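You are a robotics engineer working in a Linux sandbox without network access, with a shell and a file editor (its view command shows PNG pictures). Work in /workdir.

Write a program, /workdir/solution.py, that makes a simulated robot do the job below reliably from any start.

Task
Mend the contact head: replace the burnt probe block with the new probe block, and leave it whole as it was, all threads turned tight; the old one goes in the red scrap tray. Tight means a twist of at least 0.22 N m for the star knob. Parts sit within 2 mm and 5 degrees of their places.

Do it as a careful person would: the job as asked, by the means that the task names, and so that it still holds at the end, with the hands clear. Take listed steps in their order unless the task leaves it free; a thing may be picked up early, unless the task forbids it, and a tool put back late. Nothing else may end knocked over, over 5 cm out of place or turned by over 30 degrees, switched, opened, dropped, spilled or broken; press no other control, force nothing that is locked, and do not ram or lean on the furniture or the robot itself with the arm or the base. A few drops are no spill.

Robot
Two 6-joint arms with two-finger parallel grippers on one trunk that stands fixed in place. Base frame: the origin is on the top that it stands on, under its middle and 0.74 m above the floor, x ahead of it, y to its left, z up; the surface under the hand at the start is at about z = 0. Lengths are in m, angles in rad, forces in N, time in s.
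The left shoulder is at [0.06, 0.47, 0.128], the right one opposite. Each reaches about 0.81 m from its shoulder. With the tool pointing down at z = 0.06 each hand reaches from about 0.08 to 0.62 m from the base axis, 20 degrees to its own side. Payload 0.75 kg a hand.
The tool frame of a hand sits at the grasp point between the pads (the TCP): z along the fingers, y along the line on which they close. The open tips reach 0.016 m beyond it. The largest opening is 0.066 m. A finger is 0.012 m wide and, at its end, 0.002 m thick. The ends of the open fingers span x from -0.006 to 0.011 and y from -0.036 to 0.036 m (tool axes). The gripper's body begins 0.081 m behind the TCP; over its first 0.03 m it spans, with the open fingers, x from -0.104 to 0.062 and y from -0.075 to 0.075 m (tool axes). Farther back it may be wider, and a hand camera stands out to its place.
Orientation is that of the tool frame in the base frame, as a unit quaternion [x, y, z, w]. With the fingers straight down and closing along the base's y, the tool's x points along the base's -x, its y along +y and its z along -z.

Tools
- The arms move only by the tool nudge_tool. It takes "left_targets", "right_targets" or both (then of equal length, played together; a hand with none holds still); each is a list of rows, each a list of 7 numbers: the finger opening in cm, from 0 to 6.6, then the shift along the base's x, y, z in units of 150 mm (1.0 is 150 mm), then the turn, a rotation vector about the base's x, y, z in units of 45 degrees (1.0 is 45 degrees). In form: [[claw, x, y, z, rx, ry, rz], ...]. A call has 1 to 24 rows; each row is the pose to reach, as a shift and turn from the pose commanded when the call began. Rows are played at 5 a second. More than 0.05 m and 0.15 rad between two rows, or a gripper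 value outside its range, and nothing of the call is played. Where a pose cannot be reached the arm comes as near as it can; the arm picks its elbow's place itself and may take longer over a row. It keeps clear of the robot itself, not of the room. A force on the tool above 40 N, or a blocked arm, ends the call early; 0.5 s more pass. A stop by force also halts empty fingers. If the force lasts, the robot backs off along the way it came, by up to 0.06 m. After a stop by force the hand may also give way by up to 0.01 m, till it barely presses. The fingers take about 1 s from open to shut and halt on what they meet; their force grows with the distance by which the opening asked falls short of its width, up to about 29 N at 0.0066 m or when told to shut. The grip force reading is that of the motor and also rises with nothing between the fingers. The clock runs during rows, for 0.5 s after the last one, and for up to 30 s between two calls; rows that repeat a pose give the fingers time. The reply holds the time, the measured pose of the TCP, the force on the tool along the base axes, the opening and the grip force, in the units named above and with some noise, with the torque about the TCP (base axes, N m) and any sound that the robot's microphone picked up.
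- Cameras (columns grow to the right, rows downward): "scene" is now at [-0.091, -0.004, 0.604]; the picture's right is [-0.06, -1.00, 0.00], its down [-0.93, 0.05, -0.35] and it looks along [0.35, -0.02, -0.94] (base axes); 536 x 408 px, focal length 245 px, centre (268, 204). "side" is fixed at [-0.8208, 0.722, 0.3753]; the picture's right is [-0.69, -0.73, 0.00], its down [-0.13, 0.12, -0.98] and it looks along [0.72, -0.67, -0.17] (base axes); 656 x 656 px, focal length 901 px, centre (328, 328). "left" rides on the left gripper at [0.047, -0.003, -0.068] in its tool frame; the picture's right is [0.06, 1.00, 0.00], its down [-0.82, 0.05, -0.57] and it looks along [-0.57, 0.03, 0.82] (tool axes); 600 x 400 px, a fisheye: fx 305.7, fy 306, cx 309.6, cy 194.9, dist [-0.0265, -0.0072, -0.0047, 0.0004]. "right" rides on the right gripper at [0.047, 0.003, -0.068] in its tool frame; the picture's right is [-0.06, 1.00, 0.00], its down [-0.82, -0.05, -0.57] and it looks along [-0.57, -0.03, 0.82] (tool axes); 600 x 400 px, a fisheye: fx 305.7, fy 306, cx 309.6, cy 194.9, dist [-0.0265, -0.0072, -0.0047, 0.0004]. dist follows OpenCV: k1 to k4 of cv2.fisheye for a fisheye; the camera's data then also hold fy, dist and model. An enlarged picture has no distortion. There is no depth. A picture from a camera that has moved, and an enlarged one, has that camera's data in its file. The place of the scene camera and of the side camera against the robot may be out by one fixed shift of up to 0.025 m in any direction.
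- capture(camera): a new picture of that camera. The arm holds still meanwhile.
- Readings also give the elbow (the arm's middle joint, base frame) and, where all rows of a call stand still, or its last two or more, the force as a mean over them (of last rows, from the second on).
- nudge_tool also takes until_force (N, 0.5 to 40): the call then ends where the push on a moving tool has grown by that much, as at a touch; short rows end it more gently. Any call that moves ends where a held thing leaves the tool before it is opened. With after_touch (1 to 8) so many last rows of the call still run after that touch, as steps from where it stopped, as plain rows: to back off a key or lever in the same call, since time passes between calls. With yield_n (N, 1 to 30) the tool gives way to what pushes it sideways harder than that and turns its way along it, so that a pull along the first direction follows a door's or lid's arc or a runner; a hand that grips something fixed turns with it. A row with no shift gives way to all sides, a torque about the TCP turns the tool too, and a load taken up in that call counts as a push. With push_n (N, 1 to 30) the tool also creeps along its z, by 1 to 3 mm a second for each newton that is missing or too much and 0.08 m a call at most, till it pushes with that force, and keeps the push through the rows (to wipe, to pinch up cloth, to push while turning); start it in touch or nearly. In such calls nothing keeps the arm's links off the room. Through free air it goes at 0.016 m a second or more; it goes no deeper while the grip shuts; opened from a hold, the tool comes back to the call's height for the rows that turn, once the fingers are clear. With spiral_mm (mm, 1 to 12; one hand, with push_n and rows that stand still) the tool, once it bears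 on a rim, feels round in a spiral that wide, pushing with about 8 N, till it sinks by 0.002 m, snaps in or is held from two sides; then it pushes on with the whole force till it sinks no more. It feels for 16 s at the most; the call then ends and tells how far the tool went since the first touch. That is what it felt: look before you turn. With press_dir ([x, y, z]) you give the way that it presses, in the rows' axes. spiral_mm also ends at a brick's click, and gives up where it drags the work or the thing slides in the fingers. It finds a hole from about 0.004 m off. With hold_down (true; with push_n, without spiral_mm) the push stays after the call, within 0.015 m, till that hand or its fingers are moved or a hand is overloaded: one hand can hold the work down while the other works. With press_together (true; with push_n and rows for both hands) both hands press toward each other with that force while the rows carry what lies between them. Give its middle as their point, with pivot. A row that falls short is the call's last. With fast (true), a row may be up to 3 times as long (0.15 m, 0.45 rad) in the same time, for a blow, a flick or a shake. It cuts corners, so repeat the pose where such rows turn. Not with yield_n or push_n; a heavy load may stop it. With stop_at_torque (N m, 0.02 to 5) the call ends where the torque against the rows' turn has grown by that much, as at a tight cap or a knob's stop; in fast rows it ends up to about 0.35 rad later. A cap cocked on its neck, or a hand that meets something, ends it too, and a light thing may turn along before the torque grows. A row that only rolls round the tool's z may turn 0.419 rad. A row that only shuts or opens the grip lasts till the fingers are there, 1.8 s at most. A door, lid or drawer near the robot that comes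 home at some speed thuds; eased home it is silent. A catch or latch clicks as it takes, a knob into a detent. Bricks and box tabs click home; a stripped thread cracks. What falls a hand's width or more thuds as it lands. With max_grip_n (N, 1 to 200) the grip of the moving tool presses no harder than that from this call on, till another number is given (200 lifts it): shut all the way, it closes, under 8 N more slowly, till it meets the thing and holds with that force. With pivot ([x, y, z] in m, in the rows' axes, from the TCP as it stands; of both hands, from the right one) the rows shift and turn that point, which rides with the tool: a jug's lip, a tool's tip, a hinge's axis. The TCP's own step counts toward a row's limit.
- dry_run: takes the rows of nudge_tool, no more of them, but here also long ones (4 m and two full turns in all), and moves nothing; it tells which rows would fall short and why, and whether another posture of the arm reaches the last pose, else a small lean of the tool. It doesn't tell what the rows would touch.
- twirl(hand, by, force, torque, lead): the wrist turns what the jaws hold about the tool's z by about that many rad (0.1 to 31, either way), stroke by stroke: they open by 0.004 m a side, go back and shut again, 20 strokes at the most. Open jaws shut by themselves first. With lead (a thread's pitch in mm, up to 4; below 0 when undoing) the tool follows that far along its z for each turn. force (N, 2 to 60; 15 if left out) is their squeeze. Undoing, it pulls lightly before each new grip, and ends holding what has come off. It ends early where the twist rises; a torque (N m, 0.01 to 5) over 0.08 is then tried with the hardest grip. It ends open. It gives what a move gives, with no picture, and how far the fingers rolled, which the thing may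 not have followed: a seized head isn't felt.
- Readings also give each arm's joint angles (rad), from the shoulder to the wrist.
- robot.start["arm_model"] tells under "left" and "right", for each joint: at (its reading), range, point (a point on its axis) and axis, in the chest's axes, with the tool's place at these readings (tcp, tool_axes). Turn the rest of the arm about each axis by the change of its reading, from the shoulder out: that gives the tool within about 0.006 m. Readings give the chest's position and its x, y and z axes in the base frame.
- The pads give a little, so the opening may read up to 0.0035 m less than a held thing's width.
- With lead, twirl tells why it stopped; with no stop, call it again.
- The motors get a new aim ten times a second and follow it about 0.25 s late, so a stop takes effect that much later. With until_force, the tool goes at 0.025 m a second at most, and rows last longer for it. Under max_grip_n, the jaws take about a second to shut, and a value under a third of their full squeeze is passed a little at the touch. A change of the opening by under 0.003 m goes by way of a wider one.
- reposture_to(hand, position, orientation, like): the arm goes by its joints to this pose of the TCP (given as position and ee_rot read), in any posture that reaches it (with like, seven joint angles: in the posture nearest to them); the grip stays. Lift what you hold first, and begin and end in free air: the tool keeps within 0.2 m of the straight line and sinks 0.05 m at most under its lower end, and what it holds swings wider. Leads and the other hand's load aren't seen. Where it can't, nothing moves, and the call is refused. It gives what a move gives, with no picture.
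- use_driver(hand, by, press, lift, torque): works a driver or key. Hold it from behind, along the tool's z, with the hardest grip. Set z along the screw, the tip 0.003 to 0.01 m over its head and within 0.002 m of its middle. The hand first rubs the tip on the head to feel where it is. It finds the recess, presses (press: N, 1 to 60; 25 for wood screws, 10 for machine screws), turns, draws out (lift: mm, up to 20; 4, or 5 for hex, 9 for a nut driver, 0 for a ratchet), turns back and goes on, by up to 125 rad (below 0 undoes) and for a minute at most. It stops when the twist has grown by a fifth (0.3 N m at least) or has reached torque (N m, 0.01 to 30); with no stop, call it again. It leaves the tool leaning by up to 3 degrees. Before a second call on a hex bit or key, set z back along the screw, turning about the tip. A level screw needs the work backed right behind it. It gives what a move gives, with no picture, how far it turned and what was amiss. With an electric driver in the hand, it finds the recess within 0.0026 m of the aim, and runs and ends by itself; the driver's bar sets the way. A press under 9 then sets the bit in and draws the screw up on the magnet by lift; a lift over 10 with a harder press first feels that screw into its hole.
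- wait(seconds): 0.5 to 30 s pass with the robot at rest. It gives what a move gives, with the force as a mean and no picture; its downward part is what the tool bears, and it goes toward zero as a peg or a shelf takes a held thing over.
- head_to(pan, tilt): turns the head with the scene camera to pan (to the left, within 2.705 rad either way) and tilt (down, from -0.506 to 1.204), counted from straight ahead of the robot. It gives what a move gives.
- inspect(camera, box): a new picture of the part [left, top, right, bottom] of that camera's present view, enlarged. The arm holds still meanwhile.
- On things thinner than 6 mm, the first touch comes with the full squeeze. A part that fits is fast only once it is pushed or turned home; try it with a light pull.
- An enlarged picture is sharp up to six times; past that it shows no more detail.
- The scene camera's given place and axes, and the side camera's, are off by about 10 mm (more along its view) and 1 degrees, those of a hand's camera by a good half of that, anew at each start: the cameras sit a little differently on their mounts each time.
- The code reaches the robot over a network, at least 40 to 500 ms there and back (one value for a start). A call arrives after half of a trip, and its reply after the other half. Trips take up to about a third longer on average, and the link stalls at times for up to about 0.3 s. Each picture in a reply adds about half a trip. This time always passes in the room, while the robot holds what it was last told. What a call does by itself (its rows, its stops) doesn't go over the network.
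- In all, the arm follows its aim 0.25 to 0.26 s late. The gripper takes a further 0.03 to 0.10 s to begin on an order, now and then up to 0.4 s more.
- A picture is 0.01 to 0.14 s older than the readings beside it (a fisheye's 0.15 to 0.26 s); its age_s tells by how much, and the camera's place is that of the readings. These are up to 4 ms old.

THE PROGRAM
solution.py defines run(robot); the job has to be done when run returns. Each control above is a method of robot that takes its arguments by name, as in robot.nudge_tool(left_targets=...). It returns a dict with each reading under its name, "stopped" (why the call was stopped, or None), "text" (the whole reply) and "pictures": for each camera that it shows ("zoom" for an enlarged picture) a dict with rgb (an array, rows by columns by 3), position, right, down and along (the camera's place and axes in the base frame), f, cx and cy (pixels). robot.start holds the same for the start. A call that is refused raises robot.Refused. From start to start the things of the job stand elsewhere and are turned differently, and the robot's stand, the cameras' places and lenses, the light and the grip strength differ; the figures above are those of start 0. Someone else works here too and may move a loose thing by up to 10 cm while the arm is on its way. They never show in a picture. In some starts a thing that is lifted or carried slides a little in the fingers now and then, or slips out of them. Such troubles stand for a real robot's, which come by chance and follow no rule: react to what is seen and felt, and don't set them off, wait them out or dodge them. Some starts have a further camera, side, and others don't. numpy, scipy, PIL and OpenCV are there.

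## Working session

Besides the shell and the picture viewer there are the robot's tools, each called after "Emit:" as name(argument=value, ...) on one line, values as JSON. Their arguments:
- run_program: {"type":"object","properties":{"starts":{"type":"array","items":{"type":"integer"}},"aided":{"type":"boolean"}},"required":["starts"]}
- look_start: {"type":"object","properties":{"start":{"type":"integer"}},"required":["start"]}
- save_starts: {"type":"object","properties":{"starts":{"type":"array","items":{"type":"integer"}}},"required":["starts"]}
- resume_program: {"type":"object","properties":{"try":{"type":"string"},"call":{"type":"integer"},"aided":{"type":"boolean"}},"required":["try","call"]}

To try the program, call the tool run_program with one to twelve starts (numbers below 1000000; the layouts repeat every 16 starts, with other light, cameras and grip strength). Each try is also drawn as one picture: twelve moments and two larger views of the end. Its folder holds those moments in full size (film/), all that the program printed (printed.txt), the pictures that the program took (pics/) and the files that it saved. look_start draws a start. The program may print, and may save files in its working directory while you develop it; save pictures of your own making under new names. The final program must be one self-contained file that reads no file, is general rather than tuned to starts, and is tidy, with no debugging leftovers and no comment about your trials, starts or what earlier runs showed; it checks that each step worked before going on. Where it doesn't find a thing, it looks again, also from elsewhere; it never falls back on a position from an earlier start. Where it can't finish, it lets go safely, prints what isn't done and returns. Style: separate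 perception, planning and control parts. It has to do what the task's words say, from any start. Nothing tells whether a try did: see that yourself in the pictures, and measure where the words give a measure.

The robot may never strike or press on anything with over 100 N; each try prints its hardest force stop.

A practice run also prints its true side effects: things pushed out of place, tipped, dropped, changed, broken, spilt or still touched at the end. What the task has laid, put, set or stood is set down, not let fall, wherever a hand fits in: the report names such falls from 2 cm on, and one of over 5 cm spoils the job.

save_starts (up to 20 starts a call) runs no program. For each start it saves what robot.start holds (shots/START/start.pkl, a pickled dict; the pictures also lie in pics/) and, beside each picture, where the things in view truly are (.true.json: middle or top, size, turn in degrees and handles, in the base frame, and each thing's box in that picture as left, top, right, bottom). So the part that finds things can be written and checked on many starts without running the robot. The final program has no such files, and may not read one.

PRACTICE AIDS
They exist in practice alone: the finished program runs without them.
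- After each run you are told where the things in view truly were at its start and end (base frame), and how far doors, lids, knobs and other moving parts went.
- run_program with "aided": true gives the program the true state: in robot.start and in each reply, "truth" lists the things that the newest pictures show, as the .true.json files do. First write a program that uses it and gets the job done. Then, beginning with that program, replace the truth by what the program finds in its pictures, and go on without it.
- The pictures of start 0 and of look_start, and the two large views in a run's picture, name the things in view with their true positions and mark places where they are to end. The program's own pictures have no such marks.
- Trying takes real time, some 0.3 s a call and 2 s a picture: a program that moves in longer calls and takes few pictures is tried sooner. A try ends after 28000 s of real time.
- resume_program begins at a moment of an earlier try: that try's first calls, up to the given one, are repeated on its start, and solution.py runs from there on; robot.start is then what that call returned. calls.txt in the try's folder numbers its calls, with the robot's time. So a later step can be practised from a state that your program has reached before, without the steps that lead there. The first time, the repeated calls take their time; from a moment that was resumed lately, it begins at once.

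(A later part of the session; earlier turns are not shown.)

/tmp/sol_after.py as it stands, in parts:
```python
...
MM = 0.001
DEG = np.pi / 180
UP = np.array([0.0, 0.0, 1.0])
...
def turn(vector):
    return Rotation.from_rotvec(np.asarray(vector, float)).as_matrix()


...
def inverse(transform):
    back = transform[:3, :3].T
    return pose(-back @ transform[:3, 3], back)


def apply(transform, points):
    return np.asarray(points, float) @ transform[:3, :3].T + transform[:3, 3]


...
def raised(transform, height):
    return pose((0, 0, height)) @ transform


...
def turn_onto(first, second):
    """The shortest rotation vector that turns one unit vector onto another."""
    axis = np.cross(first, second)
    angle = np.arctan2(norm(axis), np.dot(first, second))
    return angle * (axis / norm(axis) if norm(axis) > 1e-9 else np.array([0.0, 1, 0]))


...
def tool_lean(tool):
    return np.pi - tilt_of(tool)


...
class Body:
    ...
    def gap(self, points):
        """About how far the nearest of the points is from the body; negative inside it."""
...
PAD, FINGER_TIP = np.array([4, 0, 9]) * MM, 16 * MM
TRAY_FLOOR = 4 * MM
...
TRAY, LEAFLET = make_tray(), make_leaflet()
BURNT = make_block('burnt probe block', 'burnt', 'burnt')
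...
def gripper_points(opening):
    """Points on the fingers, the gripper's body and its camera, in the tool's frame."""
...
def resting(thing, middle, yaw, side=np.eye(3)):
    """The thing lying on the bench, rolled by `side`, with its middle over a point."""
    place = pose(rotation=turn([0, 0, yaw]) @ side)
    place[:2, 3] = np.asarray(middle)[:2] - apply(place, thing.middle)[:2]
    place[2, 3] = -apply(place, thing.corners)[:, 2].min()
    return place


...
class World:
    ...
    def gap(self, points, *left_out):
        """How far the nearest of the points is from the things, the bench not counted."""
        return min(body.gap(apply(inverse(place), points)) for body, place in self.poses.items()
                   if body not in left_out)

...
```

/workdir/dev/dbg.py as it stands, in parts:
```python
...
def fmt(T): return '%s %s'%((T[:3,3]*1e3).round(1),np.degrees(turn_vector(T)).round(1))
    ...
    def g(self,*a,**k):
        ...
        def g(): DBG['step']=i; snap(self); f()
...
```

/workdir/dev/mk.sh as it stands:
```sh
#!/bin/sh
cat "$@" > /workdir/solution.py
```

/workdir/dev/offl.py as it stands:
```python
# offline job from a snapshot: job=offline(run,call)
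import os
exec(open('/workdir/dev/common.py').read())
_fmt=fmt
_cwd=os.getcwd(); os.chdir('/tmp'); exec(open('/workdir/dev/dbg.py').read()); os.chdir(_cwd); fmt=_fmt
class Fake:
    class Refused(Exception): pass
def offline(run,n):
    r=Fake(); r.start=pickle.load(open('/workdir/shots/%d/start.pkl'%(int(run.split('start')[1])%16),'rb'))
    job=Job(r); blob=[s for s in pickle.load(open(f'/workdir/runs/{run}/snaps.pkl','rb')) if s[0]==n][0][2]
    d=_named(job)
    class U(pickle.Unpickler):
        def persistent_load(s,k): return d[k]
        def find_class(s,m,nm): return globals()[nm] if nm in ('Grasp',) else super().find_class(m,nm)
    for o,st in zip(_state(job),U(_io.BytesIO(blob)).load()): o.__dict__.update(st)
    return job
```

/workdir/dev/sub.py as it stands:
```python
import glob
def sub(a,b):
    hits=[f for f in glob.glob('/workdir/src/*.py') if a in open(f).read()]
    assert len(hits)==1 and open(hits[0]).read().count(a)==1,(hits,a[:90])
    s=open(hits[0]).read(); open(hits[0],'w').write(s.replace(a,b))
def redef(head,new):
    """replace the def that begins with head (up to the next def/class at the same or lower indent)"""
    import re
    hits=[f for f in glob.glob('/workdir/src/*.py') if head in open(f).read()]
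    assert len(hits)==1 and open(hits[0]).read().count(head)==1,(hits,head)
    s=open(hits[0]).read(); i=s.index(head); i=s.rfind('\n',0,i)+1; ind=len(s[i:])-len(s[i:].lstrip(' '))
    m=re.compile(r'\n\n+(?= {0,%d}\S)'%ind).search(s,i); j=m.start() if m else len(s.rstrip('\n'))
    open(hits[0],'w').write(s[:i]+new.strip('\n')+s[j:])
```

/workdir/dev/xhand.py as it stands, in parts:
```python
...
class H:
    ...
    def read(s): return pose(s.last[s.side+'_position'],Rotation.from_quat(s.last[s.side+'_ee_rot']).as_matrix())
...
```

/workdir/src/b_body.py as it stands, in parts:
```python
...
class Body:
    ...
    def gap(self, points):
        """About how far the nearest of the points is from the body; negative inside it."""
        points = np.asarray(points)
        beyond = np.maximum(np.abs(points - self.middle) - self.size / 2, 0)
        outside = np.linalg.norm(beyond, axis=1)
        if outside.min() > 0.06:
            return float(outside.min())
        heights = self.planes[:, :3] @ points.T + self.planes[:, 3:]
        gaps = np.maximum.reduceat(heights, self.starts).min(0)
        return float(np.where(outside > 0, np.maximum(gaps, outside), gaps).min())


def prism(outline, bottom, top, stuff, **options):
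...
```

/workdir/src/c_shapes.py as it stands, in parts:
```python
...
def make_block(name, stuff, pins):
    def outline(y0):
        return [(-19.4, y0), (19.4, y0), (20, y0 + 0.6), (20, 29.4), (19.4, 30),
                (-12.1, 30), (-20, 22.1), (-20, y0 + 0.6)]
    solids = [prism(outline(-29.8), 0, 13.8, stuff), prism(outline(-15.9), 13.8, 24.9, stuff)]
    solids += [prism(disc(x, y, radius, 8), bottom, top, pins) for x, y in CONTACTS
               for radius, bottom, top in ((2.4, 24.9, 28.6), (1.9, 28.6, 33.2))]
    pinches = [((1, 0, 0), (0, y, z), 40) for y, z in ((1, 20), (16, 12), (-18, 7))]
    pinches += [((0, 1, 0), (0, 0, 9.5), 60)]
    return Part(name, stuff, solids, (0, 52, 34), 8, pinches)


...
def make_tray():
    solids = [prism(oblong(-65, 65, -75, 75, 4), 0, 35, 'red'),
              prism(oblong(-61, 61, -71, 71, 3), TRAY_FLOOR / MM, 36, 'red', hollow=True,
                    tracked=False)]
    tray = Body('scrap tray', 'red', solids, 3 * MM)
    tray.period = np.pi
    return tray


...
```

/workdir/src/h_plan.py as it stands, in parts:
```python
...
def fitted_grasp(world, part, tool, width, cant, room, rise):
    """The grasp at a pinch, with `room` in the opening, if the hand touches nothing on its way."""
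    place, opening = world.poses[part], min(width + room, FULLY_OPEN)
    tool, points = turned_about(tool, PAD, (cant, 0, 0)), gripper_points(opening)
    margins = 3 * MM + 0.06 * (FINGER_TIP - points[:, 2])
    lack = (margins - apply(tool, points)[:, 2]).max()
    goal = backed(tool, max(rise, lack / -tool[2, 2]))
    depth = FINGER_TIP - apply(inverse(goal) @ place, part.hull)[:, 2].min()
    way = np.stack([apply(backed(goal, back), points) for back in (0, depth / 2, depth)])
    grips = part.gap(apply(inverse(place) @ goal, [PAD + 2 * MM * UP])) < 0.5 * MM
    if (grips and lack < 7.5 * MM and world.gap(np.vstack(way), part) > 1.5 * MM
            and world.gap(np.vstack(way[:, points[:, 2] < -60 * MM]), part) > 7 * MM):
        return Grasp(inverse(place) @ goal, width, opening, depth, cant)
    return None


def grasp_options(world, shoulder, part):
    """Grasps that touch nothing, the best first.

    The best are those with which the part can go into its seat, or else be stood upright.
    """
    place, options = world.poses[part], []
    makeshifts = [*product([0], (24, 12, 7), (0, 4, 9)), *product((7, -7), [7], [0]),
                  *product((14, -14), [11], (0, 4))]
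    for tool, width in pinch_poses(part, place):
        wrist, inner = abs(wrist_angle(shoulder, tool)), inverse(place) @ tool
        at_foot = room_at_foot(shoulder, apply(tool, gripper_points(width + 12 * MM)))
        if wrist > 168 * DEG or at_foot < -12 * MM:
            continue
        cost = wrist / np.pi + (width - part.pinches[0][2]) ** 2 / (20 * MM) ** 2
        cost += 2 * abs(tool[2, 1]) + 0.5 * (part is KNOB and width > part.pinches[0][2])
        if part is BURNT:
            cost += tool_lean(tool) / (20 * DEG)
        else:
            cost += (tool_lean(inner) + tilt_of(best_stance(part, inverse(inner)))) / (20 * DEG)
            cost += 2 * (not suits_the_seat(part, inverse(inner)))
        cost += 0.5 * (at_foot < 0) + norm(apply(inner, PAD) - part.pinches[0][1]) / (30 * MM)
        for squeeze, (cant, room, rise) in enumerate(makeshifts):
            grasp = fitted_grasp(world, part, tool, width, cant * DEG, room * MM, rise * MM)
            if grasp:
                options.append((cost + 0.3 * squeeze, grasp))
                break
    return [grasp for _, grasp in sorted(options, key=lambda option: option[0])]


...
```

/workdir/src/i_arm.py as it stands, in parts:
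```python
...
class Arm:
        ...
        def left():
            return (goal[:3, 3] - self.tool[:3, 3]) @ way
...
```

Emit:
run_program(starts=[104,64,65,66,67,68,69,70], aided=true)

```text
start 104: the program ran to its end; ended at 817 s after 787 calls; force stops 0; side effects: none; picture: runs/034_start104/film.png
truly, at the start (base frame, m): new probe block middle [0.103, -0.296, 0.017], turned -143.0 degrees; clamp bar middle [0.18, -0.077, 0.054], turned -90.0 degrees; star knob middle [0.18, -0.074, 0.073], turned -90.0 degrees; burnt probe block middle [0.18, -0.022, 0.051], turned -90.0 degrees; scrap tray top [0.175, 0.2, 0.004], turned -90.0 degrees; leaflet middle [0.475, -0.081, 0.133], turned -83.0 degrees; red scrap tray middle [0.175, 0.2, 0.018], turned -90.0 degrees
truly, at the end (base frame, m): new probe block middle [0.18, -0.022, 0.051], turned -90.0 degrees; clamp bar middle [0.179, -0.077, 0.054], turned -89.0 degrees; star knob middle [0.18, -0.074, 0.072], turned 172.0 degrees; burnt probe block middle [0.18, 0.2, 0.021], turned -89.0 degrees; scrap tray top [0.175, 0.2, 0.004], turned -90.0 degrees; red scrap tray middle [0.175, 0.2, 0.018], turned -90.0 degrees; leaflet middle [0.475, -0.081, 0.133], turned -83.0 degrees
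the fingers did not shut well on the burnt probe block
the fingers did not shut well on the burnt probe block
the fingers did not shut well on the burnt probe block
the new probe block is not where it was
the star knob is tight at about 0.42 N m
the contact head is mended

start 64: the program ran to its end; ended at 669 s after 625 calls; force stops 0; side effects: none; picture: runs/034_start64/film.png
truly, at the start (base frame, m): new probe block middle [0.03, -0.282, 0.017], turned -54.0 degrees; clamp bar middle [0.18, -0.077, 0.054], turned -90.0 degrees; star knob middle [0.18, -0.074, 0.073], turned -90.0 degrees; burnt probe block middle [0.18, -0.022, 0.051], turned -90.0 degrees; scrap tray top [0.175, 0.2, 0.004], turned -90.0 degrees; leaflet middle [0.424, -0.088, 0.133], turned -80.0 degrees; red scrap tray middle [0.175, 0.2, 0.018], turned -90.0 degrees
truly, at the end (base frame, m): new probe block middle [0.18, -0.022, 0.051], turned -90.0 degrees; clamp bar middle [0.18, -0.077, 0.054], turned -90.0 degrees; star knob middle [0.18, -0.074, 0.072], turned 116.0 degrees; burnt probe block middle [0.175, 0.2, 0.021], turned -90.0 degrees; scrap tray top [0.175, 0.2, 0.004], turned -90.0 degrees; red scrap tray middle [0.175, 0.2, 0.018], turned -90.0 degrees; leaflet middle [0.424, -0.088, 0.133], turned -80.0 degrees
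the star knob is tight at about 0.40 N m
the contact head is mended

start 65: the program ran to its end; ended at 831 s after 679 calls; force stops 0; side effects: none; picture: runs/034_start65/film.png
truly, at the start (base frame, m): new probe block middle [0.116, -0.343, 0.017], turned 132.0 degrees; clamp bar middle [0.13, -0.077, 0.054], turned -90.0 degrees; star knob middle [0.13, -0.074, 0.073], turned -90.0 degrees; burnt probe block middle [0.13, -0.022, 0.051], turned -90.0 degrees; scrap tray top [0.125, 0.2, 0.004], turned -90.0 degrees; red scrap tray middle [0.125, 0.2, 0.018], turned -90.0 degrees; leaflet middle [0.406, 0.054, 0.133], turned -95.0 degrees
truly, at the end (base frame, m): new probe block middle [0.13, -0.022, 0.051], turned -90.0 degrees; clamp bar middle [0.13, -0.077, 0.054], turned -90.0 degrees; star knob middle [0.13, -0.074, 0.072], turned 114.0 degrees; burnt probe block middle [0.125, 0.199, 0.021], turned -89.0 degrees; scrap tray top [0.125, 0.2, 0.004], turned -90.0 degrees; red scrap tray middle [0.125, 0.2, 0.018], turned -90.0 degrees; leaflet middle [0.406, 0.054, 0.133], turned -95.0 degrees
the star knob is tight at about 0.46 N m
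the contact head is mended

start 66: the program ran to its end; ended at 697 s after 627 calls; force stops 0; side effects: none; picture: runs/034_start66/film.png
truly, at the start (base frame, m): new probe block middle [0.269, -0.108, 0.017], turned 34.0 degrees; clamp bar middle [0.18, -0.077, 0.054], turned -90.0 degrees; star knob middle [0.18, -0.074, 0.073], turned -90.0 degrees; burnt probe block middle [0.18, -0.022, 0.051], turned -90.0 degrees; scrap tray top [0.175, 0.2, 0.004], turned -90.0 degrees; leaflet middle [0.45, 0.044, 0.133], turned -85.0 degrees; red scrap tray middle [0.175, 0.2, 0.018], turned -90.0 degrees
truly, at the end (base frame, m): new probe block middle [0.18, -0.022, 0.051], turned -90.0 degrees; clamp bar middle [0.18, -0.077, 0.054], turned -90.0 degrees; star knob middle [0.18, -0.074, 0.072], turned 115.0 degrees; burnt probe block middle [0.176, 0.199, 0.021], turned -89.0 degrees; scrap tray top [0.175, 0.2, 0.004], turned -90.0 degrees; red scrap tray middle [0.175, 0.2, 0.018], turned -90.0 degrees
the star knob is tight at about 0.42 N m
the contact head is mended

start 67: the program ran to its end; ended at 673 s after 651 calls; force stops 0; side effects: none; picture: runs/034_start67/film.png
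truly, at the start (base frame, m): new probe block middle [0.068, -0.131, 0.017], turned -171.0 degrees; clamp bar middle [0.13, -0.027, 0.054], turned -90.0 degrees; star knob middle [0.13, -0.024, 0.073], turned -90.0 degrees; burnt probe block middle [0.13, 0.028, 0.051], turned -90.0 degrees; scrap tray top [0.125, 0.25, 0.004], turned -90.0 degrees; leaflet middle [0.346, -0.005, 0.133], turned -86.0 degrees; red scrap tray middle [0.125, 0.25, 0.018], turned -90.0 degrees
truly, at the end (base frame, m): new probe block middle [0.13, 0.028, 0.051], turned -90.0 degrees; clamp bar middle [0.13, -0.027, 0.054], turned -90.0 degrees; star knob middle [0.13, -0.024, 0.072], turned 109.0 degrees; burnt probe block middle [0.126, 0.249, 0.021], turned -89.0 degrees; scrap tray top [0.125, 0.25, 0.004], turned -90.0 degrees; red scrap tray middle [0.125, 0.25, 0.018], turned -90.0 degrees; leaflet middle [0.346, -0.005, 0.133], turned -86.0 degrees
the star knob is tight at about 0.50 N m
the contact head is mended

start 68: the program ran to its end; ended at 873 s after 645 calls; force stops 0; side effects: none; picture: runs/034_start68/film.png
truly, at the start (base frame, m): new probe block middle [0.154, -0.125, 0.017], turned 175.0 degrees; clamp bar middle [0.18, -0.027, 0.054], turned -90.0 degrees; star knob middle [0.18, -0.024, 0.073], turned -90.0 degrees; burnt probe block middle [0.18, 0.028, 0.051], turned -90.0 degrees; scrap tray top [0.175, 0.25, 0.004], turned -90.0 degrees; leaflet middle [0.501, -0.021, 0.133], turned -96.0 degrees; red scrap tray middle [0.175, 0.25, 0.018], turned -90.0 degrees
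truly, at the end (base frame, m): new probe block middle [0.18, 0.028, 0.051], turned -90.0 degrees; clamp bar middle [0.18, -0.027, 0.054], turned -90.0 degrees; star knob middle [0.18, -0.024, 0.072], turned 113.0 degrees; burnt probe block middle [0.178, 0.249, 0.021], turned -88.0 degrees; scrap tray top [0.175, 0.25, 0.004], turned -90.0 degrees; red scrap tray middle [0.175, 0.25, 0.018], turned -90.0 degrees
the star knob is tight at about 0.42 N m
the contact head is mended

start 69: the program ran to its end; ended at 714 s after 659 calls; force stops 0; side effects: none; picture: runs/034_start69/film.png
truly, at the start (base frame, m): new probe block middle [0.163, -0.257, 0.017], turned -5.0 degrees; clamp bar middle [0.18, -0.077, 0.054], turned -90.0 degrees; star knob middle [0.18, -0.074, 0.073], turned -90.0 degrees; burnt probe block middle [0.18, -0.022, 0.051], turned -90.0 degrees; scrap tray top [0.175, 0.2, 0.004], turned -90.0 degrees; leaflet middle [0.47, -0.019, 0.133], turned -94.0 degrees; red scrap tray middle [0.175, 0.2, 0.018], turned -90.0 degrees
truly, at the end (base frame, m): new probe block middle [0.18, -0.022, 0.051], turned -90.0 degrees; clamp bar middle [0.18, -0.077, 0.054], turned -90.0 degrees; star knob middle [0.18, -0.074, 0.072], turned 174.0 degrees; burnt probe block middle [0.176, 0.199, 0.021], turned -90.0 degrees; scrap tray top [0.175, 0.2, 0.004], turned -90.0 degrees; red scrap tray middle [0.175, 0.2, 0.018], turned -90.0 degrees
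the new probe block is not where it was
the star knob is tight at about 0.44 N m
the contact head is mended

start 70: the program ran to its end; ended at 1026 s after 701 calls; force stops 0; side effects: none; picture: runs/034_start70/film.png
truly, at the start (base frame, m): new probe block middle [0.304, -0.006, 0.017], turned -11.0 degrees; clamp bar middle [0.18, -0.077, 0.054], turned -90.0 degrees; star knob middle [0.18, -0.074, 0.073], turned -90.0 degrees; burnt probe block middle [0.18, -0.022, 0.051], turned -90.0 degrees; scrap tray top [0.175, 0.2, 0.004], turned -90.0 degrees; leaflet middle [0.484, -0.122, 0.133], turned -87.0 degrees; red scrap tray middle [0.175, 0.2, 0.018], turned -90.0 degrees
truly, at the end (base frame, m): new probe block middle [0.18, -0.022, 0.051], turned -90.0 degrees; clamp bar middle [0.18, -0.077, 0.054], turned -90.0 degrees; star knob middle [0.18, -0.074, 0.072], turned 97.0 degrees; burnt probe block middle [0.175, 0.201, 0.021], turned -89.0 degrees; scrap tray top [0.175, 0.2, 0.004], turned -90.0 degrees; red scrap tray middle [0.175, 0.2, 0.018], turned -90.0 degrees; leaflet middle [0.484, -0.122, 0.133], turned -87.0 degrees
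the fingers did not shut well on the burnt probe block
the star knob is tight at about 0.48 N m
the contact head is mended
```

```bash
cd /workdir; for r in 104 70; do echo "== $r"; grep -n "SNAP step 3" runs/034_start$r/log.txt | head -1; awk '/SNAP step 3/{f=1} /SNAP step 4/{f=0} f' runs/034_start$r/log.txt | cut -c1-190 | head -62 | grep -v "sight burnt\|>> "; done
```

```text
== 104
124:#236 SNAP step 3
#236 SNAP step 3
#239 travel [  67.5 -318.6  281.8] [1.1 0.1 1.2] F[-1.6 -0.4 -1.7] w47.2 g0 true [ 209. -239.    6.] y-42 t0
#243 travel [ 17.9  72.9 167.3] [  0.3   0.5 -89.4] F[-1.1  4.2 -1.9] w65.9 g0 true [ 209. -239.    6.] y-42 t0
   calib True [-5.6 -6.5 -0.5] [ 0.5 -0.2 -0.1]
   #245 sight head True 0.92 458 tool [-8.4 -2.2  1.9] [-1.4  2.   0.3] 
#251 travel [ -1.5  50.7 110. ] [  0.4   0.6 -90.2] F[ 0.   2.1 -0.3] w65.9 g0 true [180. -22.  51.] y0 t0
   #252 sight head True 0.99 459 tool [ 1.3 -0.7  2.4] [-0.3 -0.2  0.2] 
   #256 sight head True 1.00 400 tool [-0.7 -0.1 -1.7] [0.3 0.1 0.4] 
#260 advance=0 [-1.  48.8 61.6] [  0.1   0.4 -90.4] F[ 1.2 -0.2  0.6] w65.9 g0 true [180. -22.  51.] y0 t0
   #261 sight head True 1.00 371 tool [0.  0.8 0.4] [0.5 0.  0.2] 
#265 TROUBLE the fingers did not shut well on the burnt probe block
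#267 SNAP step 3
#272 travel [  0.5  51.7 112. ] [  1.2   1.6 -90. ] F[-0.3  0.5 -1.5] w66.1 g0 true [180. -22.  51.] y0 t0
   #273 sight head True 0.99 469 tool [-0.4  0.1 -6.9] [-0.2  0.2 -0.5] 
   #277 sight head True 0.99 392 tool [ 0.1 -0.2  5. ] [-0.1 -0.2  0. ] 
#283 advance=0 [ 0.3 48.2 63.8] [  0.3   0.4 -90. ] F[0.3 0.5 0.9] w66.1 g0 true [180. -22.  51.] y0 t0
   #284 sight head True 1.00 370 tool [0.1 0.1 1.2] [0.2 0.1 0.2] 
#288 TROUBLE the fingers did not shut well on the burnt probe block
#290 SNAP step 3
#297 travel [  0.9  55.2 119.7] [-1.1 -0.2 89.4] F[ 1.  -1.9 -0.6] w66.0 g0 true [180. -22.  51.] y0 t0
   #298 sight head True 0.92 279 tool [-0.1  0.3 -1.1] [-0.3 -0.  -1.3] 
   #302 sight head True 0.98 247 tool [-0.1  0.5  1.7] [-0.1  0.   1.1] 
#306 advance=0 [ 1.2 59.5 60.3] [ 0.6 -0.4 90. ] F[-0.9  2.4  0.8] w66.0 g0 true [180. -22.  51.] y0 t0
   #307 sight head True 0.99 178 tool [ 0.5 -1.2  0.8] [-0.5 -0.2  0.3] 
#311 TROUBLE the fingers did not shut well on the burnt probe block
#313 SNAP step 3
#318 travel [ -0.2  56.4 113.4] [ 0.8 -0.7 90.5] F[-0.4  0.5 -1.1] w66.2 g0 true [180. -22.  51.] y0 t0
   #319 sight head True 0.96 269 tool [-0.3  0.8 -7.4] [ 0.4  0.2 -0.3] 
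   #323 sight head True 0.95 228 tool [ 0.2 -0.2  5.9] [-0.2 -0.2 -0. ] 
#330 advance=0 [ 0.7 58.  62.8] [-0.4 -0.1 90.2] F[ 0.3 -0.1  1.2] w66.2 g0 true [180. -22.  51.] y0 t0
   #331 sight head True 1.00 185 tool [0.1 0.3 0.1] [0.2 0.  0.2] 
#332 shut_on [ 0.3 58.2 62.4] [ 0.2 -0.3 90.4] F[0.5 0.1 3.6] w39.4 g33 true [180. -22.  51.] y0 t0
#339 draw_up=1 [ 0.6 59.2 81.3] [ 0.6 -0.7 90.6] F[ 0.1  0.  -2.5] w39.4 g33 | load [ 0.7  1.7 18.5] [ 0.3 -0.1  0.6] true [181. -21.  70.] y0 t0
   #340 load True 0.94 182 change [-0.  -0.7  1.5] [-0.2  0.1 -0.5]
   #340 sight head True 0.97 108 tool [-0.1  0.2 -2.6] [ 0.2 -0.  -0.2] 
#346 travel [ -0.6 283.2  76.9] [ 0.7 -0.7 90. ] F[ 0.2 -0.7  0.9] w39.4 g34 | load [ -0.6 225.   15.6] [ 0.1  0.1 -0.6] true [180. 202.  68.] y0 t0
== 70
124:#248 SNAP step 3
#248 SNAP step 3
#251 travel [  57.3 -325.1  282.2] [ 0.4 -0.2 -0.7] F[-2.2  1.  -2. ] w47.4 g0 true [ 165. -240.    6.] y0 t0
#255 travel [ 15.   72.3 169.5] [  0.1  -0.3 -90.8] F[-1.3  3.5 -2. ] w66.0 g0 true [ 165. -240.    6.] y0 t0
   calib True [ 7.6  3.8 -8.7] [-0.1 -0.3 -0.4]
   #257 sight head True 0.99 485 tool [-0.5  1.5  2.1] [-0.3  1.7  2.1] 
#263 travel [  1.4  48.2 113.1] [  0.1   0.3 -90.1] F[0.8 2.3 1.8] w66.0 g0 true [180. -22.  51.] y0 t0
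   #264 sight head True 0.98 372 tool [ 0.4 -0.3  0. ] [ 0.1 -0.3  0.2] 
   #268 sight head True 0.95 325 tool [ 0.3 -0.4  0.2] [-0.   0.1  0.2] 
#272 advance=0 [-0.3 47.9 62.2] [ -0.4  -0.1 -89.8] F[ 0.3 -1.   0.7] w66.0 g0 true [180. -22.  51.] y0 t0
   #273 sight head True 0.99 267 tool [-0.2 -0.1 -0.3] [ 0.1 -0.1 -0. ] 
#277 TROUBLE the fingers did not shut well on the burnt probe block
#279 SNAP step 3
#284 travel [ -1.2  52.5 112.9] [  1.1   2.  -90.3] F[-0.4 -0.8 -0.8] w65.9 g0 true [180. -22.  51.] y0 t0
   #285 sight head True 0.95 402 tool [-0.3  0.2  0.5] [-0.1  0.  -0.1] 
   #289 sight head True 0.99 326 tool [ 0.1  0.4 -0.6] [0.1 0.1 0. ] 
#294 advance=0 [ 0.5 48.7 62.5] [ -0.2  -0.2 -89.9] F[ 0.3 -0.5  2.5] w65.9 g0 true [180. -22.  51.] y0 t0
   #295 sight head True 0.99 274 tool [ 0.4 -0.7  0. ] [-0.  -0.1  0.2] 
#296 shut_on [ 0.5 48.6 60.7] [  0.1   0.2 -89.8] F[-0.6 -0.5  3.8] w39.1 g33 true [180. -22.  51.] y0 t0
#302 draw_up=1 [ 0.1 48.3 79.6] [  0.   -0.1 -89.8] F[-0.1 -1.9 -1.6] w39.1 g32 | load [ 0.1 -0.7 18.8] [-0.4 -0.   0.2] true [180. -23.  70.] y0 t0
   #303 load True 0.90 147 change [ 0.  -0.2 -0. ] [ 0.1  0.1 -0.2]
   #303 sight head True 0.94 230 tool [ 0.1 -0.2  0.6] [-0.2  0.1 -0.1] 
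#309 travel [  1.1 274.7  75. ] [ -0.3  -0.4 -89.9] F[-0.2 -0.7  0.5] w39.1 g34 | load [  1.1 225.3  14.2] [-0.7  0.  -0.1] true [178. 204.  64.] y0 t1
   #310 load True 0.96 181 change [-0.1  0.1  0.1] [-0.1  0.1 -0. ]
   #310 sight tray True 1.00 52 tool [ 0.6  1.2 -0.8] [-0.2 -0.3  0. ] at [ -1.5 274.3   0. ] [ 0.   0.  -0.5] true [175. 200.  18.] y0 t0
#317 advance=0 [ -0.9 270.9  37.7] [  0.1  -0.3 -90.3] F[ 0.5 -0.6  0.7] w39.4 g33 | load [ -0.9 221.8 -23. ] [-0.4 -0.  -0.6] true [176. 199.  24.] y0 t2
#319 advance=1 [ -1.4 271.5  35.6] [  0.1  -0.5 -89.8] F[-0.1  0.4  6.1] w39.4 g32 | load [ -1.3 222.3 -25.1] [-0.5 -0.2 -0.1] true [176. 199.  22.] y0 t2
#325 withdraw [ -1.4 270.6  69.8] [  0.1   0.  -89.7] F[-0.3  0.2 -1.8] w61.6 g0 true [175. 201.  21.] y0 t0
```

```bash
cd /workdir && sed -n 258,267p runs/034_start104/calls.txt | tr '\n' ';'; echo; sed -n 329,334p runs/034_start104/calls.txt | tr '\n' ';'; echo; sed -n 272,278p runs/034_start70/calls.txt | tr '\n' ';'; cat > solution.py <<'E'
def run(robot):
    s=robot.start
    print(s['text'][:900])
    r=robot.inspect(camera='left',box=[155,0,465,310])
    r=robot.wait(seconds=1.0)
    print(r['left_gripper_width'],r['left_grasp_force'],r['left_position'])
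    robot.inspect(camera='left',box=[155,0,465,310])
    robot.inspect(camera='side',box=[200,200,500,500]) if 'side' in s.get('pictures',{}) else None
E
```

```text
258 297.4 s nudge_tool;259 298.1 s nudge_tool;260 298.9 s nudge_tool;261 298.9 s inspect;262 299.8 s nudge_tool;263 300.6 s nudge_tool;264 302.1 s nudge_tool;265 303.0 s nudge_tool;266 303.8 s nudge_tool;267 304.8 s nudge_tool;
329 355.4 s nudge_tool;330 356.2 s nudge_tool;331 356.2 s inspect;332 357.6 s nudge_tool;333 358.3 s nudge_tool;334 359.1 s nudge_tool;
272 429.2 s nudge_tool;273 429.6 s inspect;274 431.1 s nudge_tool;275 432.3 s nudge_tool;276 434.1 s nudge_tool;277 435.5 s nudge_tool;278 436.6 s nudge_tool;
```

Emit:
resume_program(try="034_start104", call=264, aided=true)

```text
start 104: the program ran to its end; ended at 303 s after 3 calls; force stops 0; side effects: none; picture: runs/035_start104/film.png
truly, at the start (base frame, m): new probe block middle [0.103, -0.296, 0.017], turned -143.0 degrees; clamp bar middle [0.18, -0.077, 0.054], turned -90.0 degrees; star knob middle [0.18, -0.074, 0.073], turned -90.0 degrees; burnt probe block middle [0.18, -0.022, 0.051], turned -90.0 degrees; scrap tray top [0.175, 0.2, 0.004], turned -90.0 degrees; leaflet middle [0.475, -0.081, 0.133], turned -83.0 degrees; red scrap tray middle [0.175, 0.2, 0.018], turned -90.0 degrees
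truly, at the end (base frame, m): new probe block middle [0.103, -0.296, 0.017], turned -143.0 degrees; clamp bar middle [0.208, -0.24, 0.006], turned -134.0 degrees; star knob middle [0.296, -0.105, 0.013], turned 152.0 degrees; burnt probe block middle [0.18, -0.022, 0.051], turned -90.0 degrees; scrap tray top [0.175, 0.2, 0.004], turned -90.0 degrees; red scrap tray middle [0.175, 0.2, 0.018], turned -90.0 degrees; leaflet middle [0.475, -0.081, 0.133], turned -83.0 degrees
time: 301.6
left_position: [0.183, -0.0246, 0.0558]
left_ee_rot: [0.719, 0.695, 0.02, 0.004]
left_ft_force: [0.2, -1.2, -0.6]
left_mean force: [-0.23, -1.88, 0.33]
left_wrist_torque: [-0.25, 0.09, 0.08]
left_gripper_width: 0.0618
left_grasp_force: 32.9
left_joint angles: [1.342, 0.623, 0.0, 1.223, -0.04, 1.309, -0.253]
left_elbow: [0.1114, 0.2499, 0.3372]
right_position: [0.2411, -0.3952, 0.2892]
right_ee_rot: [-0.023, 0.999, 0.022, -0.021]
right_ft_force: [-0.2, 0.8, -0.6]
right_mean force: [-0.3, -0.03, -0.88]
right_wrist_torque: [0.04, -0.04, 0.0]
right_gripper_width: 0.0473
right_grasp_force: 0.0
right_joint angles: [0.335, -0.497, 0.0, 1.838, 0.058, 1.829, 0.302]
right_elbow: [-0.0255, -0.4997, 0.4211]
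left joints allow a turn about the tool's z of: [2.793, -3.316]
chest position: [-0.0001, -0.0001, 0.1281]
chest axes: [[1.0, 0.0, 0.0], [0.0, 1.0, 0.0], [0.0, 0.0, 1.0]]
head pan, ti
0.0618 33.3 [0.183, -0.0246, 0.0558]
```

```bash
cd /workdir && awk '/SNAP step 3/{f=1} /SNAP step 4/{f=0} f' runs/034_start104/log.txt | grep "sight burnt" | cut -c1-170 | head -12;  awk '/SNAP step 3/{f=1} /SNAP step 4/{f=0} f' runs/034_start70/log.txt | grep "sight burnt" | cut -c1-170 | head -6; echo; for f in runs/03[24]_*/log.txt runs/01[78]_*/log.txt; do awk '/SNAP step 3/{f=1} /SNAP step 4/{f=0} f' $f | grep -E "advance|shut_on" | head -2 | sed -E 's/^#([0-9]+) ([a-z_=01]+) \[ *[-0-9.]+ +[-0-9.]+ +([-0-9.]+) *\].*/\1 \3/' | tr '\n' ' '; echo -n "| "; done
```

```text
   #252 sight burnt True 0.85 147 tool [-0.   0.1  0.1] [ 0. -0.  0.] at [ 0.  51.7 33.8] [ 0.1  0.  -0. ] true [180. -22.  51.] y0 t0
   #256 sight burnt True 0.85 154 tool [0.  0.1 0. ] [-0. -0.  0.] at [-0.  51.5 33.8] [ 0.3  0.1 -0.1] true [180. -22.  51.] y0 t0
   #261 sight burnt True 0.85 140 tool [ 0.  -0.1 -0.1] [ 0.  0. -0.] at [-0.  51.7 33.9] [ 0.2  0.1 -0. ] true [180. -22.  51.] y0 t0
   #273 sight burnt True 0.85 148 tool [-0.   0.1  0.1] [-0. -0.  0.] at [ 0.  51.5 33.8] [ 0.3  0.1 -0.1] true [180. -22.  51.] y0 t0
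   #277 sight burnt True 0.83 146 tool [0. 0. 0.] [-0. -0.  0.] at [-0.  51.4 33.7] [ 0.5  0.1 -0.1] true [180. -22.  51.] y0 t0
   #284 sight burnt True 0.84 140 tool [ 0.  -0.1 -0.1] [ 0.  0. -0.] at [-0.1 51.7 33.9] [ 0.3  0.1 -0. ] true [180. -22.  51.] y0 t0
   #298 sight burnt True 0.83 145 tool [ 0.  -0.1  0.1] [ 0.  0. -0.] at [-0.  51.8 33.8] [0.3 0.1 0. ] true [180. -22.  51.] y0 t0
   #302 sight burnt True 0.84 150 tool [-0.  -0.2  0.1] [ 0.  0. -0.] at [ 0.  52.1 33.6] [ 0.2  0.1 -0. ] true [180. -22.  51.] y0 t0
   #307 sight burnt True 0.87 151 tool [ 0.  -0.1 -0.1] [ 0.1  0.  -0. ] at [ 0.  52.1 33.8] [-0.  -0.   0.1] true [180. -22.  51.] y0 t0
   #319 sight burnt True 0.84 149 tool [-0.  -0.   0.1] [-0.  0.  0.] at [ 0.1 52.2 33.7] [ 0.  -0.1 -0. ] true [180. -22.  51.] y0 t0
   #323 sight burnt True 0.89 131 tool [ 0.  -0.1  0.1] [ 0.  0. -0.] at [ 0.1 52.2 33.6] [-0.  -0.1  0.1] true [180. -22.  51.] y0 t0
   #331 sight burnt True 0.84 168 tool [ 0.  -0.1 -0. ] [0.1 0.1 0. ] at [ 0.1 52.4 33.6] [-0.2 -0.2  0.1] true [180. -22.  51.] y0 t0
   #264 sight burnt True 0.93 147 tool [-0.  0.  0.] [ 0.1  0.  -0. ] at [ 0.1 51.9 34. ] [-0.1  0.   0.1] true [180. -22.  51.] y0 t0
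   #268 sight burnt True 0.91 155 tool [0.  0.  0.1] [ 0. -0.  0.] at [ 0.1 51.8 33.9] [-0.1  0.   0. ] true [180. -22.  51.] y0 t0
   #273 sight burnt True 0.93 176 tool [ 0. -0. -0.] [ 0. -0. -0.] at [ 0.  51.8 33.9] [-0.1  0.   0. ] true [180. -22.  51.] y0 t0
   #285 sight burnt True 0.91 150 tool [-0.  0.  0.] [ 0. -0.  0.] at [ 0.  51.7 33.9] [-0.1  0.1  0. ] true [180. -22.  51.] y0 t0
   #289 sight burnt True 0.90 156 tool [-0.  0.  0.] [ 0. -0.  0.] at [ 0.  51.7 33.9] [-0.1  0.1  0. ] true [180. -22.  51.] y0 t0
   #295 sight burnt True 0.94 177 tool [ 0. -0. -0.] [-0. -0.  0.] at [ 0.  51.8 33.9] [-0.1  0.1 -0. ] true [180. -22.  51.] y0 t0

267 63. 269 61.3 | 262 62.6 264 60.4 | 250 63.4 252 60.5 | 275 62.4 279 61.4 | 271 62.9 275 60.2 | 273 62.5 275 62.7 | 277 59.7 281 59.8 | 261 62.1 263 60.7 | 260 61.6 283 63.8 | 272 63.8 274 61.5 | 266 61. 270 60.6 | 261 63.4 263 62.7 | 276 62.5 278 62.3 | 272 62.6 274 62.1 | 270 62.8 274 62.2 | 272 62.2 294 62.5 | 260 62.9 262 60.5 | 254 63.3 256 60.9 | 263 63.5 265 62.9 | 260 62.7 262 60.2 | 276 62.4 278 61.8 | 262 63.1 265 62.5 | 268 63.5 270 62.6 | 274 62.4 278 59.7 | 247 62.5 249 61.4 | 270 63.2 274 59.5 | 278 62.6 280 59.2 | 264 62.8 266 61.1 | 262 62.5 264 59.2 | 278 63. 282 62.1 | 269 63. 271 61.6 | 262 62.7 264 61.9 | 289 61.3 293 59.3 | 258 62.6 260 60.2 | 
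```

```bash
cd /workdir && cat > solution.py <<'E'
import numpy as np, time
def run(robot):
    s=robot.start
    def p(tag,r): print(tag,r.get('time'),r.get('left_position') is not None and (np.array(r['left_position'])*1e3).round(1))
    p('start',s)
    r=robot.inspect(camera='left',box=[155,0,465,310]); p('inspect',r); z=r['pictures']['zoom']; print(list(r.keys())[:30],z.get('age_s'),z['position'])
    time.sleep(0.3)
    r=robot.inspect(camera='left',box=[155,0,465,310]); p('inspect',r); z=r['pictures']['zoom']; print(z.get('age_s'),z['position'])
    p('wait',robot.wait(seconds=0.5)); p('wait',robot.wait(seconds=1))
    for dz in (25,-7,-7,-7):
        p('move %d'%dz,robot.nudge_tool(left_targets=[[6.6,0,0,dz/150,0,0,0]]))
        p('wait',robot.wait(seconds=0.5))
    p('wait',robot.wait(seconds=2))
E
```

```text
(no output)
```

Emit:
resume_program(try="034_start104", call=260, aided=true)

```text
start 104: the program ran to its end; ended at 312 s after 13 calls; force stops 0; side effects: none; picture: runs/036_start104/film.png
truly, at the start (base frame, m): new probe block middle [0.103, -0.296, 0.017], turned -143.0 degrees; clamp bar middle [0.18, -0.077, 0.054], turned -90.0 degrees; star knob middle [0.18, -0.074, 0.073], turned -90.0 degrees; burnt probe block middle [0.18, -0.022, 0.051], turned -90.0 degrees; scrap tray top [0.175, 0.2, 0.004], turned -90.0 degrees; leaflet middle [0.475, -0.081, 0.133], turned -83.0 degrees; red scrap tray middle [0.175, 0.2, 0.018], turned -90.0 degrees
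truly, at the end (base frame, m): new probe block middle [0.103, -0.296, 0.017], turned -143.0 degrees; clamp bar middle [0.208, -0.24, 0.006], turned -134.0 degrees; star knob middle [0.296, -0.105, 0.013], turned 152.0 degrees; burnt probe block middle [0.18, -0.022, 0.051], turned -90.0 degrees; scrap tray top [0.175, 0.2, 0.004], turned -90.0 degrees; red scrap tray middle [0.175, 0.2, 0.018], turned -90.0 degrees; leaflet middle [0.475, -0.081, 0.133], turned -83.0 degrees
start 298.9 [182.9 -24.2  60.5]
inspect None False
['stopped', 'text', '1.43 times; it has an f, cx and cy of its own', 'truth', 'pictures'] 0.236 [0.1788 0.0202 0.1303]
inspect None False
0.237 [0.1788 0.0202 0.1302]
wait 300.4 [182.8 -24.   60.1]
wait 302.0 [182.8 -23.6  59.7]
move 25 302.7 [181.1 -19.2  66.6]
wait 303.8 [181.3 -19.4  67.3]
move -7 304.5 [182.  -21.8  67.4]
wait 305.6 [182.  -21.9  67.4]
move -7 306.3 [182.2 -23.9  66.3]
wait 307.4 [182.2 -23.8  66.1]
move -7 308.1 [182.4 -24.3  62.8]
wait 309.2 [182.4 -24.2  62.4]
wait 311.7 [182.4 -23.8  61.9]
```

```bash
cd /workdir && for f in runs/030_*/log.txt runs/029_start41/log.txt; do echo $f; awk '/SNAP step 3/{f=1} /SNAP step 4/{f=0} f' $f | grep -E "TROUBLE|shut_on|withdraw|recognise burnt.*0\.[89]" | sed -E 's/ \[ *[-0-9. ]*\] F.* g[0-9]+//' | cut -c1-130; done 2>&1 | head -90
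```

```text
runs/030_start41/log.txt
#254 shut_on [ 0.1 49.5 59.9] true [180. -22.  51.] y0 t0
#265 TROUBLE the burnt probe block slipped out of the fingers
   #270 recognise burnt probe block 0.99 120 mid [153. 233.  16.] y-166 t0 true [150. 231.  21.] y-167 t0
   #276 recognise burnt probe block 0.99 131 mid [145. 230.  16.] y-166 t0 true [150. 231.  21.] y-167 t0
runs/030_start47/log.txt
#353 shut_on [-0.4 51.2 59.1] true [130. -22.  51.] y0 t0
#363 TROUBLE the burnt probe block slipped out of the fingers
   #374 recognise burnt probe block 0.99 171 mid [167. 100.  16.] y173 t179 true [174.  95.  17.] y-77 t180
#389 shut_on [ 41.7 165.2  32.8] true [173.  95.  17.] y-77 t180
#419 withdraw [ -3.  271.4  71.8] true [128. 204.  21.] y-77 t180
runs/030_start49/log.txt
#251 shut_on [ 0.4 49.  60.7] true [130. -22.  51.] y0 t0
#262 TROUBLE the burnt probe block slipped out of the fingers
   #267 recognise burnt probe block 0.99 116 mid [ 91. 216.  18.] y176 t0 true [ 85. 214.  21.] y176 t0
   #272 recognise burnt probe block 0.97 117 mid [ 90. 215.  21.] y176 t1 true [ 85. 214.  21.] y176 t0
runs/030_start51/log.txt
#247 shut_on [ 0.2 50.3 59.1] true [130.  28.  51.] y0 t0
#277 withdraw [ -4.4 273.8  63.2] true [126. 249.  21.] y0 t0
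runs/030_start52/log.txt
#326 shut_on [ 0.4 48.7 62.3] true [180.  28.  51.] y0 t0
#357 withdraw [ -0.9 271.2  68. ] true [178. 251.  21.] y2 t0
runs/030_start53/log.txt
#255 shut_on [-0.2 50.4 61.5] true [180. -22.  51.] y0 t0
#266 TROUBLE the burnt probe block slipped out of the fingers
   #276 recognise burnt probe block 0.96 163 mid [176.  77.  15.] y0 t140 true [180.  77.  17.] y-178 t139
#294 shut_on [ -0.1 145.7  22.4] true [180.  78.  17.] y-178 t140
#324 withdraw [ -3.3 269.8  61.6] true [175. 204.  21.] y-178 t139
runs/030_start54/log.txt
#283 shut_on [-0.2 49.  60.3] true [180. -22.  51.] y0 t0
#295 TROUBLE the burnt probe block slipped out of the fingers
   #310 recognise burnt probe block 0.99 140 mid [247. 106.  17.] y-137 t0 true [246. 106.  17.] y-137 t0
#327 shut_on [ 70.5 176.9  25.1] true [247. 107.  17.] y-137 t0
#356 withdraw [  0.8 285.8  64.8] true [175. 220.  21.] y-139 t0
runs/030_start55/log.txt
#312 shut_on [ 0.3 48.9 60.8] true [180. -22.  52.] y0 t0
#322 TROUBLE the burnt probe block slipped out of the fingers
   #331 recognise burnt probe block 0.97 137 mid [181. 103.  10.] y-13 t138 true [175. 107.  17.] y168 t139
   #336 recognise burnt probe block 0.84 149 mid [183.  98.  20.] y22 t137 true [175. 107.  17.] y168 t139
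#359 shut_on [ -2.4 172.6  24.4] true [176. 107.  17.] y168 t139
#388 withdraw [ -1.1 276.5  62.6] true [176. 212.  21.] y168 t139
runs/029_start41/log.txt
#258 shut_on [ 0.4 49.8 61.6] true [180. -22.  51.] y0 t0
#268 TROUBLE the burnt probe block slipped out of the fingers
   #273 recognise burnt probe block 0.99 188 mid [175. 241.  16.] y9 t179 true [172. 240.  21.] y173 t180
   #279 recognise burnt probe block 0.92 171 mid [168. 239.  17.] y21 t179 true [172. 240.  21.] y173 t180
```

```bash
cd /workdir && cat > /tmp/ed.py <<'E'
exec(open('/workdir/dev/sub.py').read())
sub("""        gaps = np.maximum.reduceat(heights, self.starts).min(0)
""","""        gaps = np.maximum.reduceat(heights, self.starts).min(0)
        for planes in (hollow.planes for hollow in self.hollows):
            gaps = np.maximum(gaps, -(planes[:, :3] @ points.T + planes[:, 3:]).max(0))
""")
sub("TRAY_FLOOR / MM, 36, 'red', hollow=True,","TRAY_FLOOR / MM, 100, 'red', hollow=True,")
sub("for y, z in ((1, 20), (16, 12), (-18, 7))]","for y, z in ((1, 21), (16, 12), (-18, 7))]")
sub("*product([0], (24, 12, 7), (0, 4, 9))","*product([0], (20, 12, 7), (0, 4, 9))")
sub("""    grips = part.gap(apply(inverse(place) @ goal, [PAD + 2 * MM * UP])) < 0.5 * MM
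    if (grips and lack < 7.5 * MM and world.gap(np.vstack(way), part) > 1.5 * MM
            and world.gap(np.vstack(way[:, points[:, 2] < -60 * MM]), part) > 7 * MM):
""","""    shutting = (apply(goal, gripper_points(each)) for each in np.arange(width, opening, 8 * MM))
    grips = part.gap(apply(inverse(place) @ goal, [PAD + 2 * MM * UP])) < 0.5 * MM
    if (grips and lack < 7.5 * MM and world.gap(np.vstack(way), part) > 1.5 * MM
            and world.gap(np.vstack(way[:, points[:, 2] < -60 * MM]), part) > 7 * MM
            and all(world.gap(each, part) > 0 for each in shutting)):
""")
E
python3 /tmp/ed.py; cat dev/drop.py; cat > /tmp/o.py <<'E'
exec(open('/workdir/dev/offl.py').read())
job=offline('034_start104',236); w=job.world; sh=job.left.shoulder
t=time.time(); g=grasp_options(w,sh,BURNT); print(len(g),time.time()-t,[(x.opening,fmt(x.tool)) for x in g[:2]])
T=w.poses[TRAY]; rng=np.random.default_rng(0); n=0; res=[]
for k in range(24):
    up=[UP,UP,-UP,np.array([1.,0,0])][k%4]
    while 1:
        P=raised(resting(BURNT,T[:3,3]+rng.uniform(-.045,.045,3),rng.uniform(0,6.3),turn(turn_onto(up,UP))),TRAY_FLOOR)
        c=apply(inverse(T)@P,BURNT.corners)
        if np.all(np.abs(c[:,:2])<[.061,.071]): break
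    w.poses[BURNT]=P; g=grasp_options(w,sh,BURNT)
    res.append((len(g),round(g[0].opening*1e3) if g else 0, round(tool_lean(P@g[0].tool)/DEG) if g else 0))
print(res)
E
python3 /tmp/o.py
```

```text
# ---- dev only: lets parts fall on the way, to practise the recovery
DROP=dict(rng=None,seen=set(),armed=False,P=0.6)
_travel2=Hand.travel
def travel(self,goal):
    if DROP['rng'] is None: DROP['rng']=np.random.default_rng(int(abs(self.link.robot.start['left_position'][0])*1e5)+SEED)
    key=(self.load and self.load.name,DBG['step'])
    if self.load and key not in DROP['seen']:
        DROP['seen'].add(key); DROP['armed']=DROP['rng'].random()<DROP['P']
    try: return _travel2(self,goal)
    finally: DROP['armed']=False
Hand.travel=travel
_follow2=Arm.follow
def follow(self,poses,**o):
    if DROP['armed'] and self.load and norm((poses[-1]-self.tool)[:2,3])>0.04:
        DROP['armed']=False; poses=poses[:18]; k=int(DROP['rng'].integers(0,len(poses))); poses=poses[:k+3]; poses=poses+[poses[-1]]*(k+9-len(poses))
        origin=self.tracker.read; rows=self.rows(origin,[self.tracker.reading_for(p) for p in poses[:24]])
        for r in rows[k:k+3]: r[0]=min(self.held_width*100+1.2,6.6)
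        log('#%d DROP'%DBG['n'],self.load.name,'at',fmt(rel(poses[k]@self.tracker.hold)))
        reply=self.link.call('nudge_tool',**{f'{self.side}_targets':rows}); self.refresh(); self.aim=self.tracker.read[:3,:3]
        return reply['stopped']
    return _follow2(self,poses,**o)
Arm.follow=follow
SEED=0
34 1.1430439949035645 [(0.06, '[-0. -3. 30.] [-127.28 -127.28    0.  ]'), (0.06, '[-0.  -4.8 29. ] [-120.95 -120.95  -12.71]')]
[(51, 60, 0), (19, 47, 0), (40, 60, 0), (14, 66, 0), (54, 60, 0), (44, 60, 0), (45, 60, 0), (7, 66, 0), (30, 60, 0), (26, 60, 0), (33, 60, 0), (14, 66, 0), (31, 60, 0), (37, 60, 0), (56, 60, 0), (14, 66, 0), (45, 60, 0), (38, 60, 0), (35, 60, 0), (13, 66, 12), (29, 52, 0), (50, 60, 0), (39, 60, 0), (10, 66, 0)]
```

```bash
cd /workdir && cat dev/res.py; sed -e "s/k=int(DROP\['rng'\].integers(0,len(poses)));/k=int(DROP['rng'].integers(0,len(poses))); k=max(len(poses)-1-k%3,0) if self.load is BURNT else k;/" -e "s/DROP\['armed'\]=DROP\['rng'\].random()<DROP\['P'\]/DROP['armed']=DROP['rng'].random()<DROP['P'] or self.load is BURNT/" -e "s/P=0.6/P=0.35/" dev/drop.py > dev/drop2.py; diff dev/drop.py dev/drop2.py | grep -c '^>'; dev/mk.sh src/*.py dev/dbg.py dev/drop2.py; python3 -c "import solution"
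```

```text
# usage: res.py run call [experiment.py with def experiment(job)] -> solution.py that resumes from that snapshot
import sys,pickle,base64,subprocess
run,n=sys.argv[1],int(sys.argv[2])
S=[s for s in pickle.load(open(f'/workdir/runs/{run}/snaps.pkl','rb')) if s[0]==n][0]
subprocess.run('cd /workdir; dev/mk.sh src/*.py dev/dbg.py '+' '.join(sys.argv[3:]),shell=True)
open('/workdir/solution.py','a').write(f'''
def run(robot):
    import base64
    job=Job(robot); restore(job,base64.b64decode({base64.b64encode(S[2])!r})); DBG['n']={n}; DBG['step']={S[1]}
    {'experiment(job)' if sys.argv[3:] else 'job.do()'}
''')
3
```

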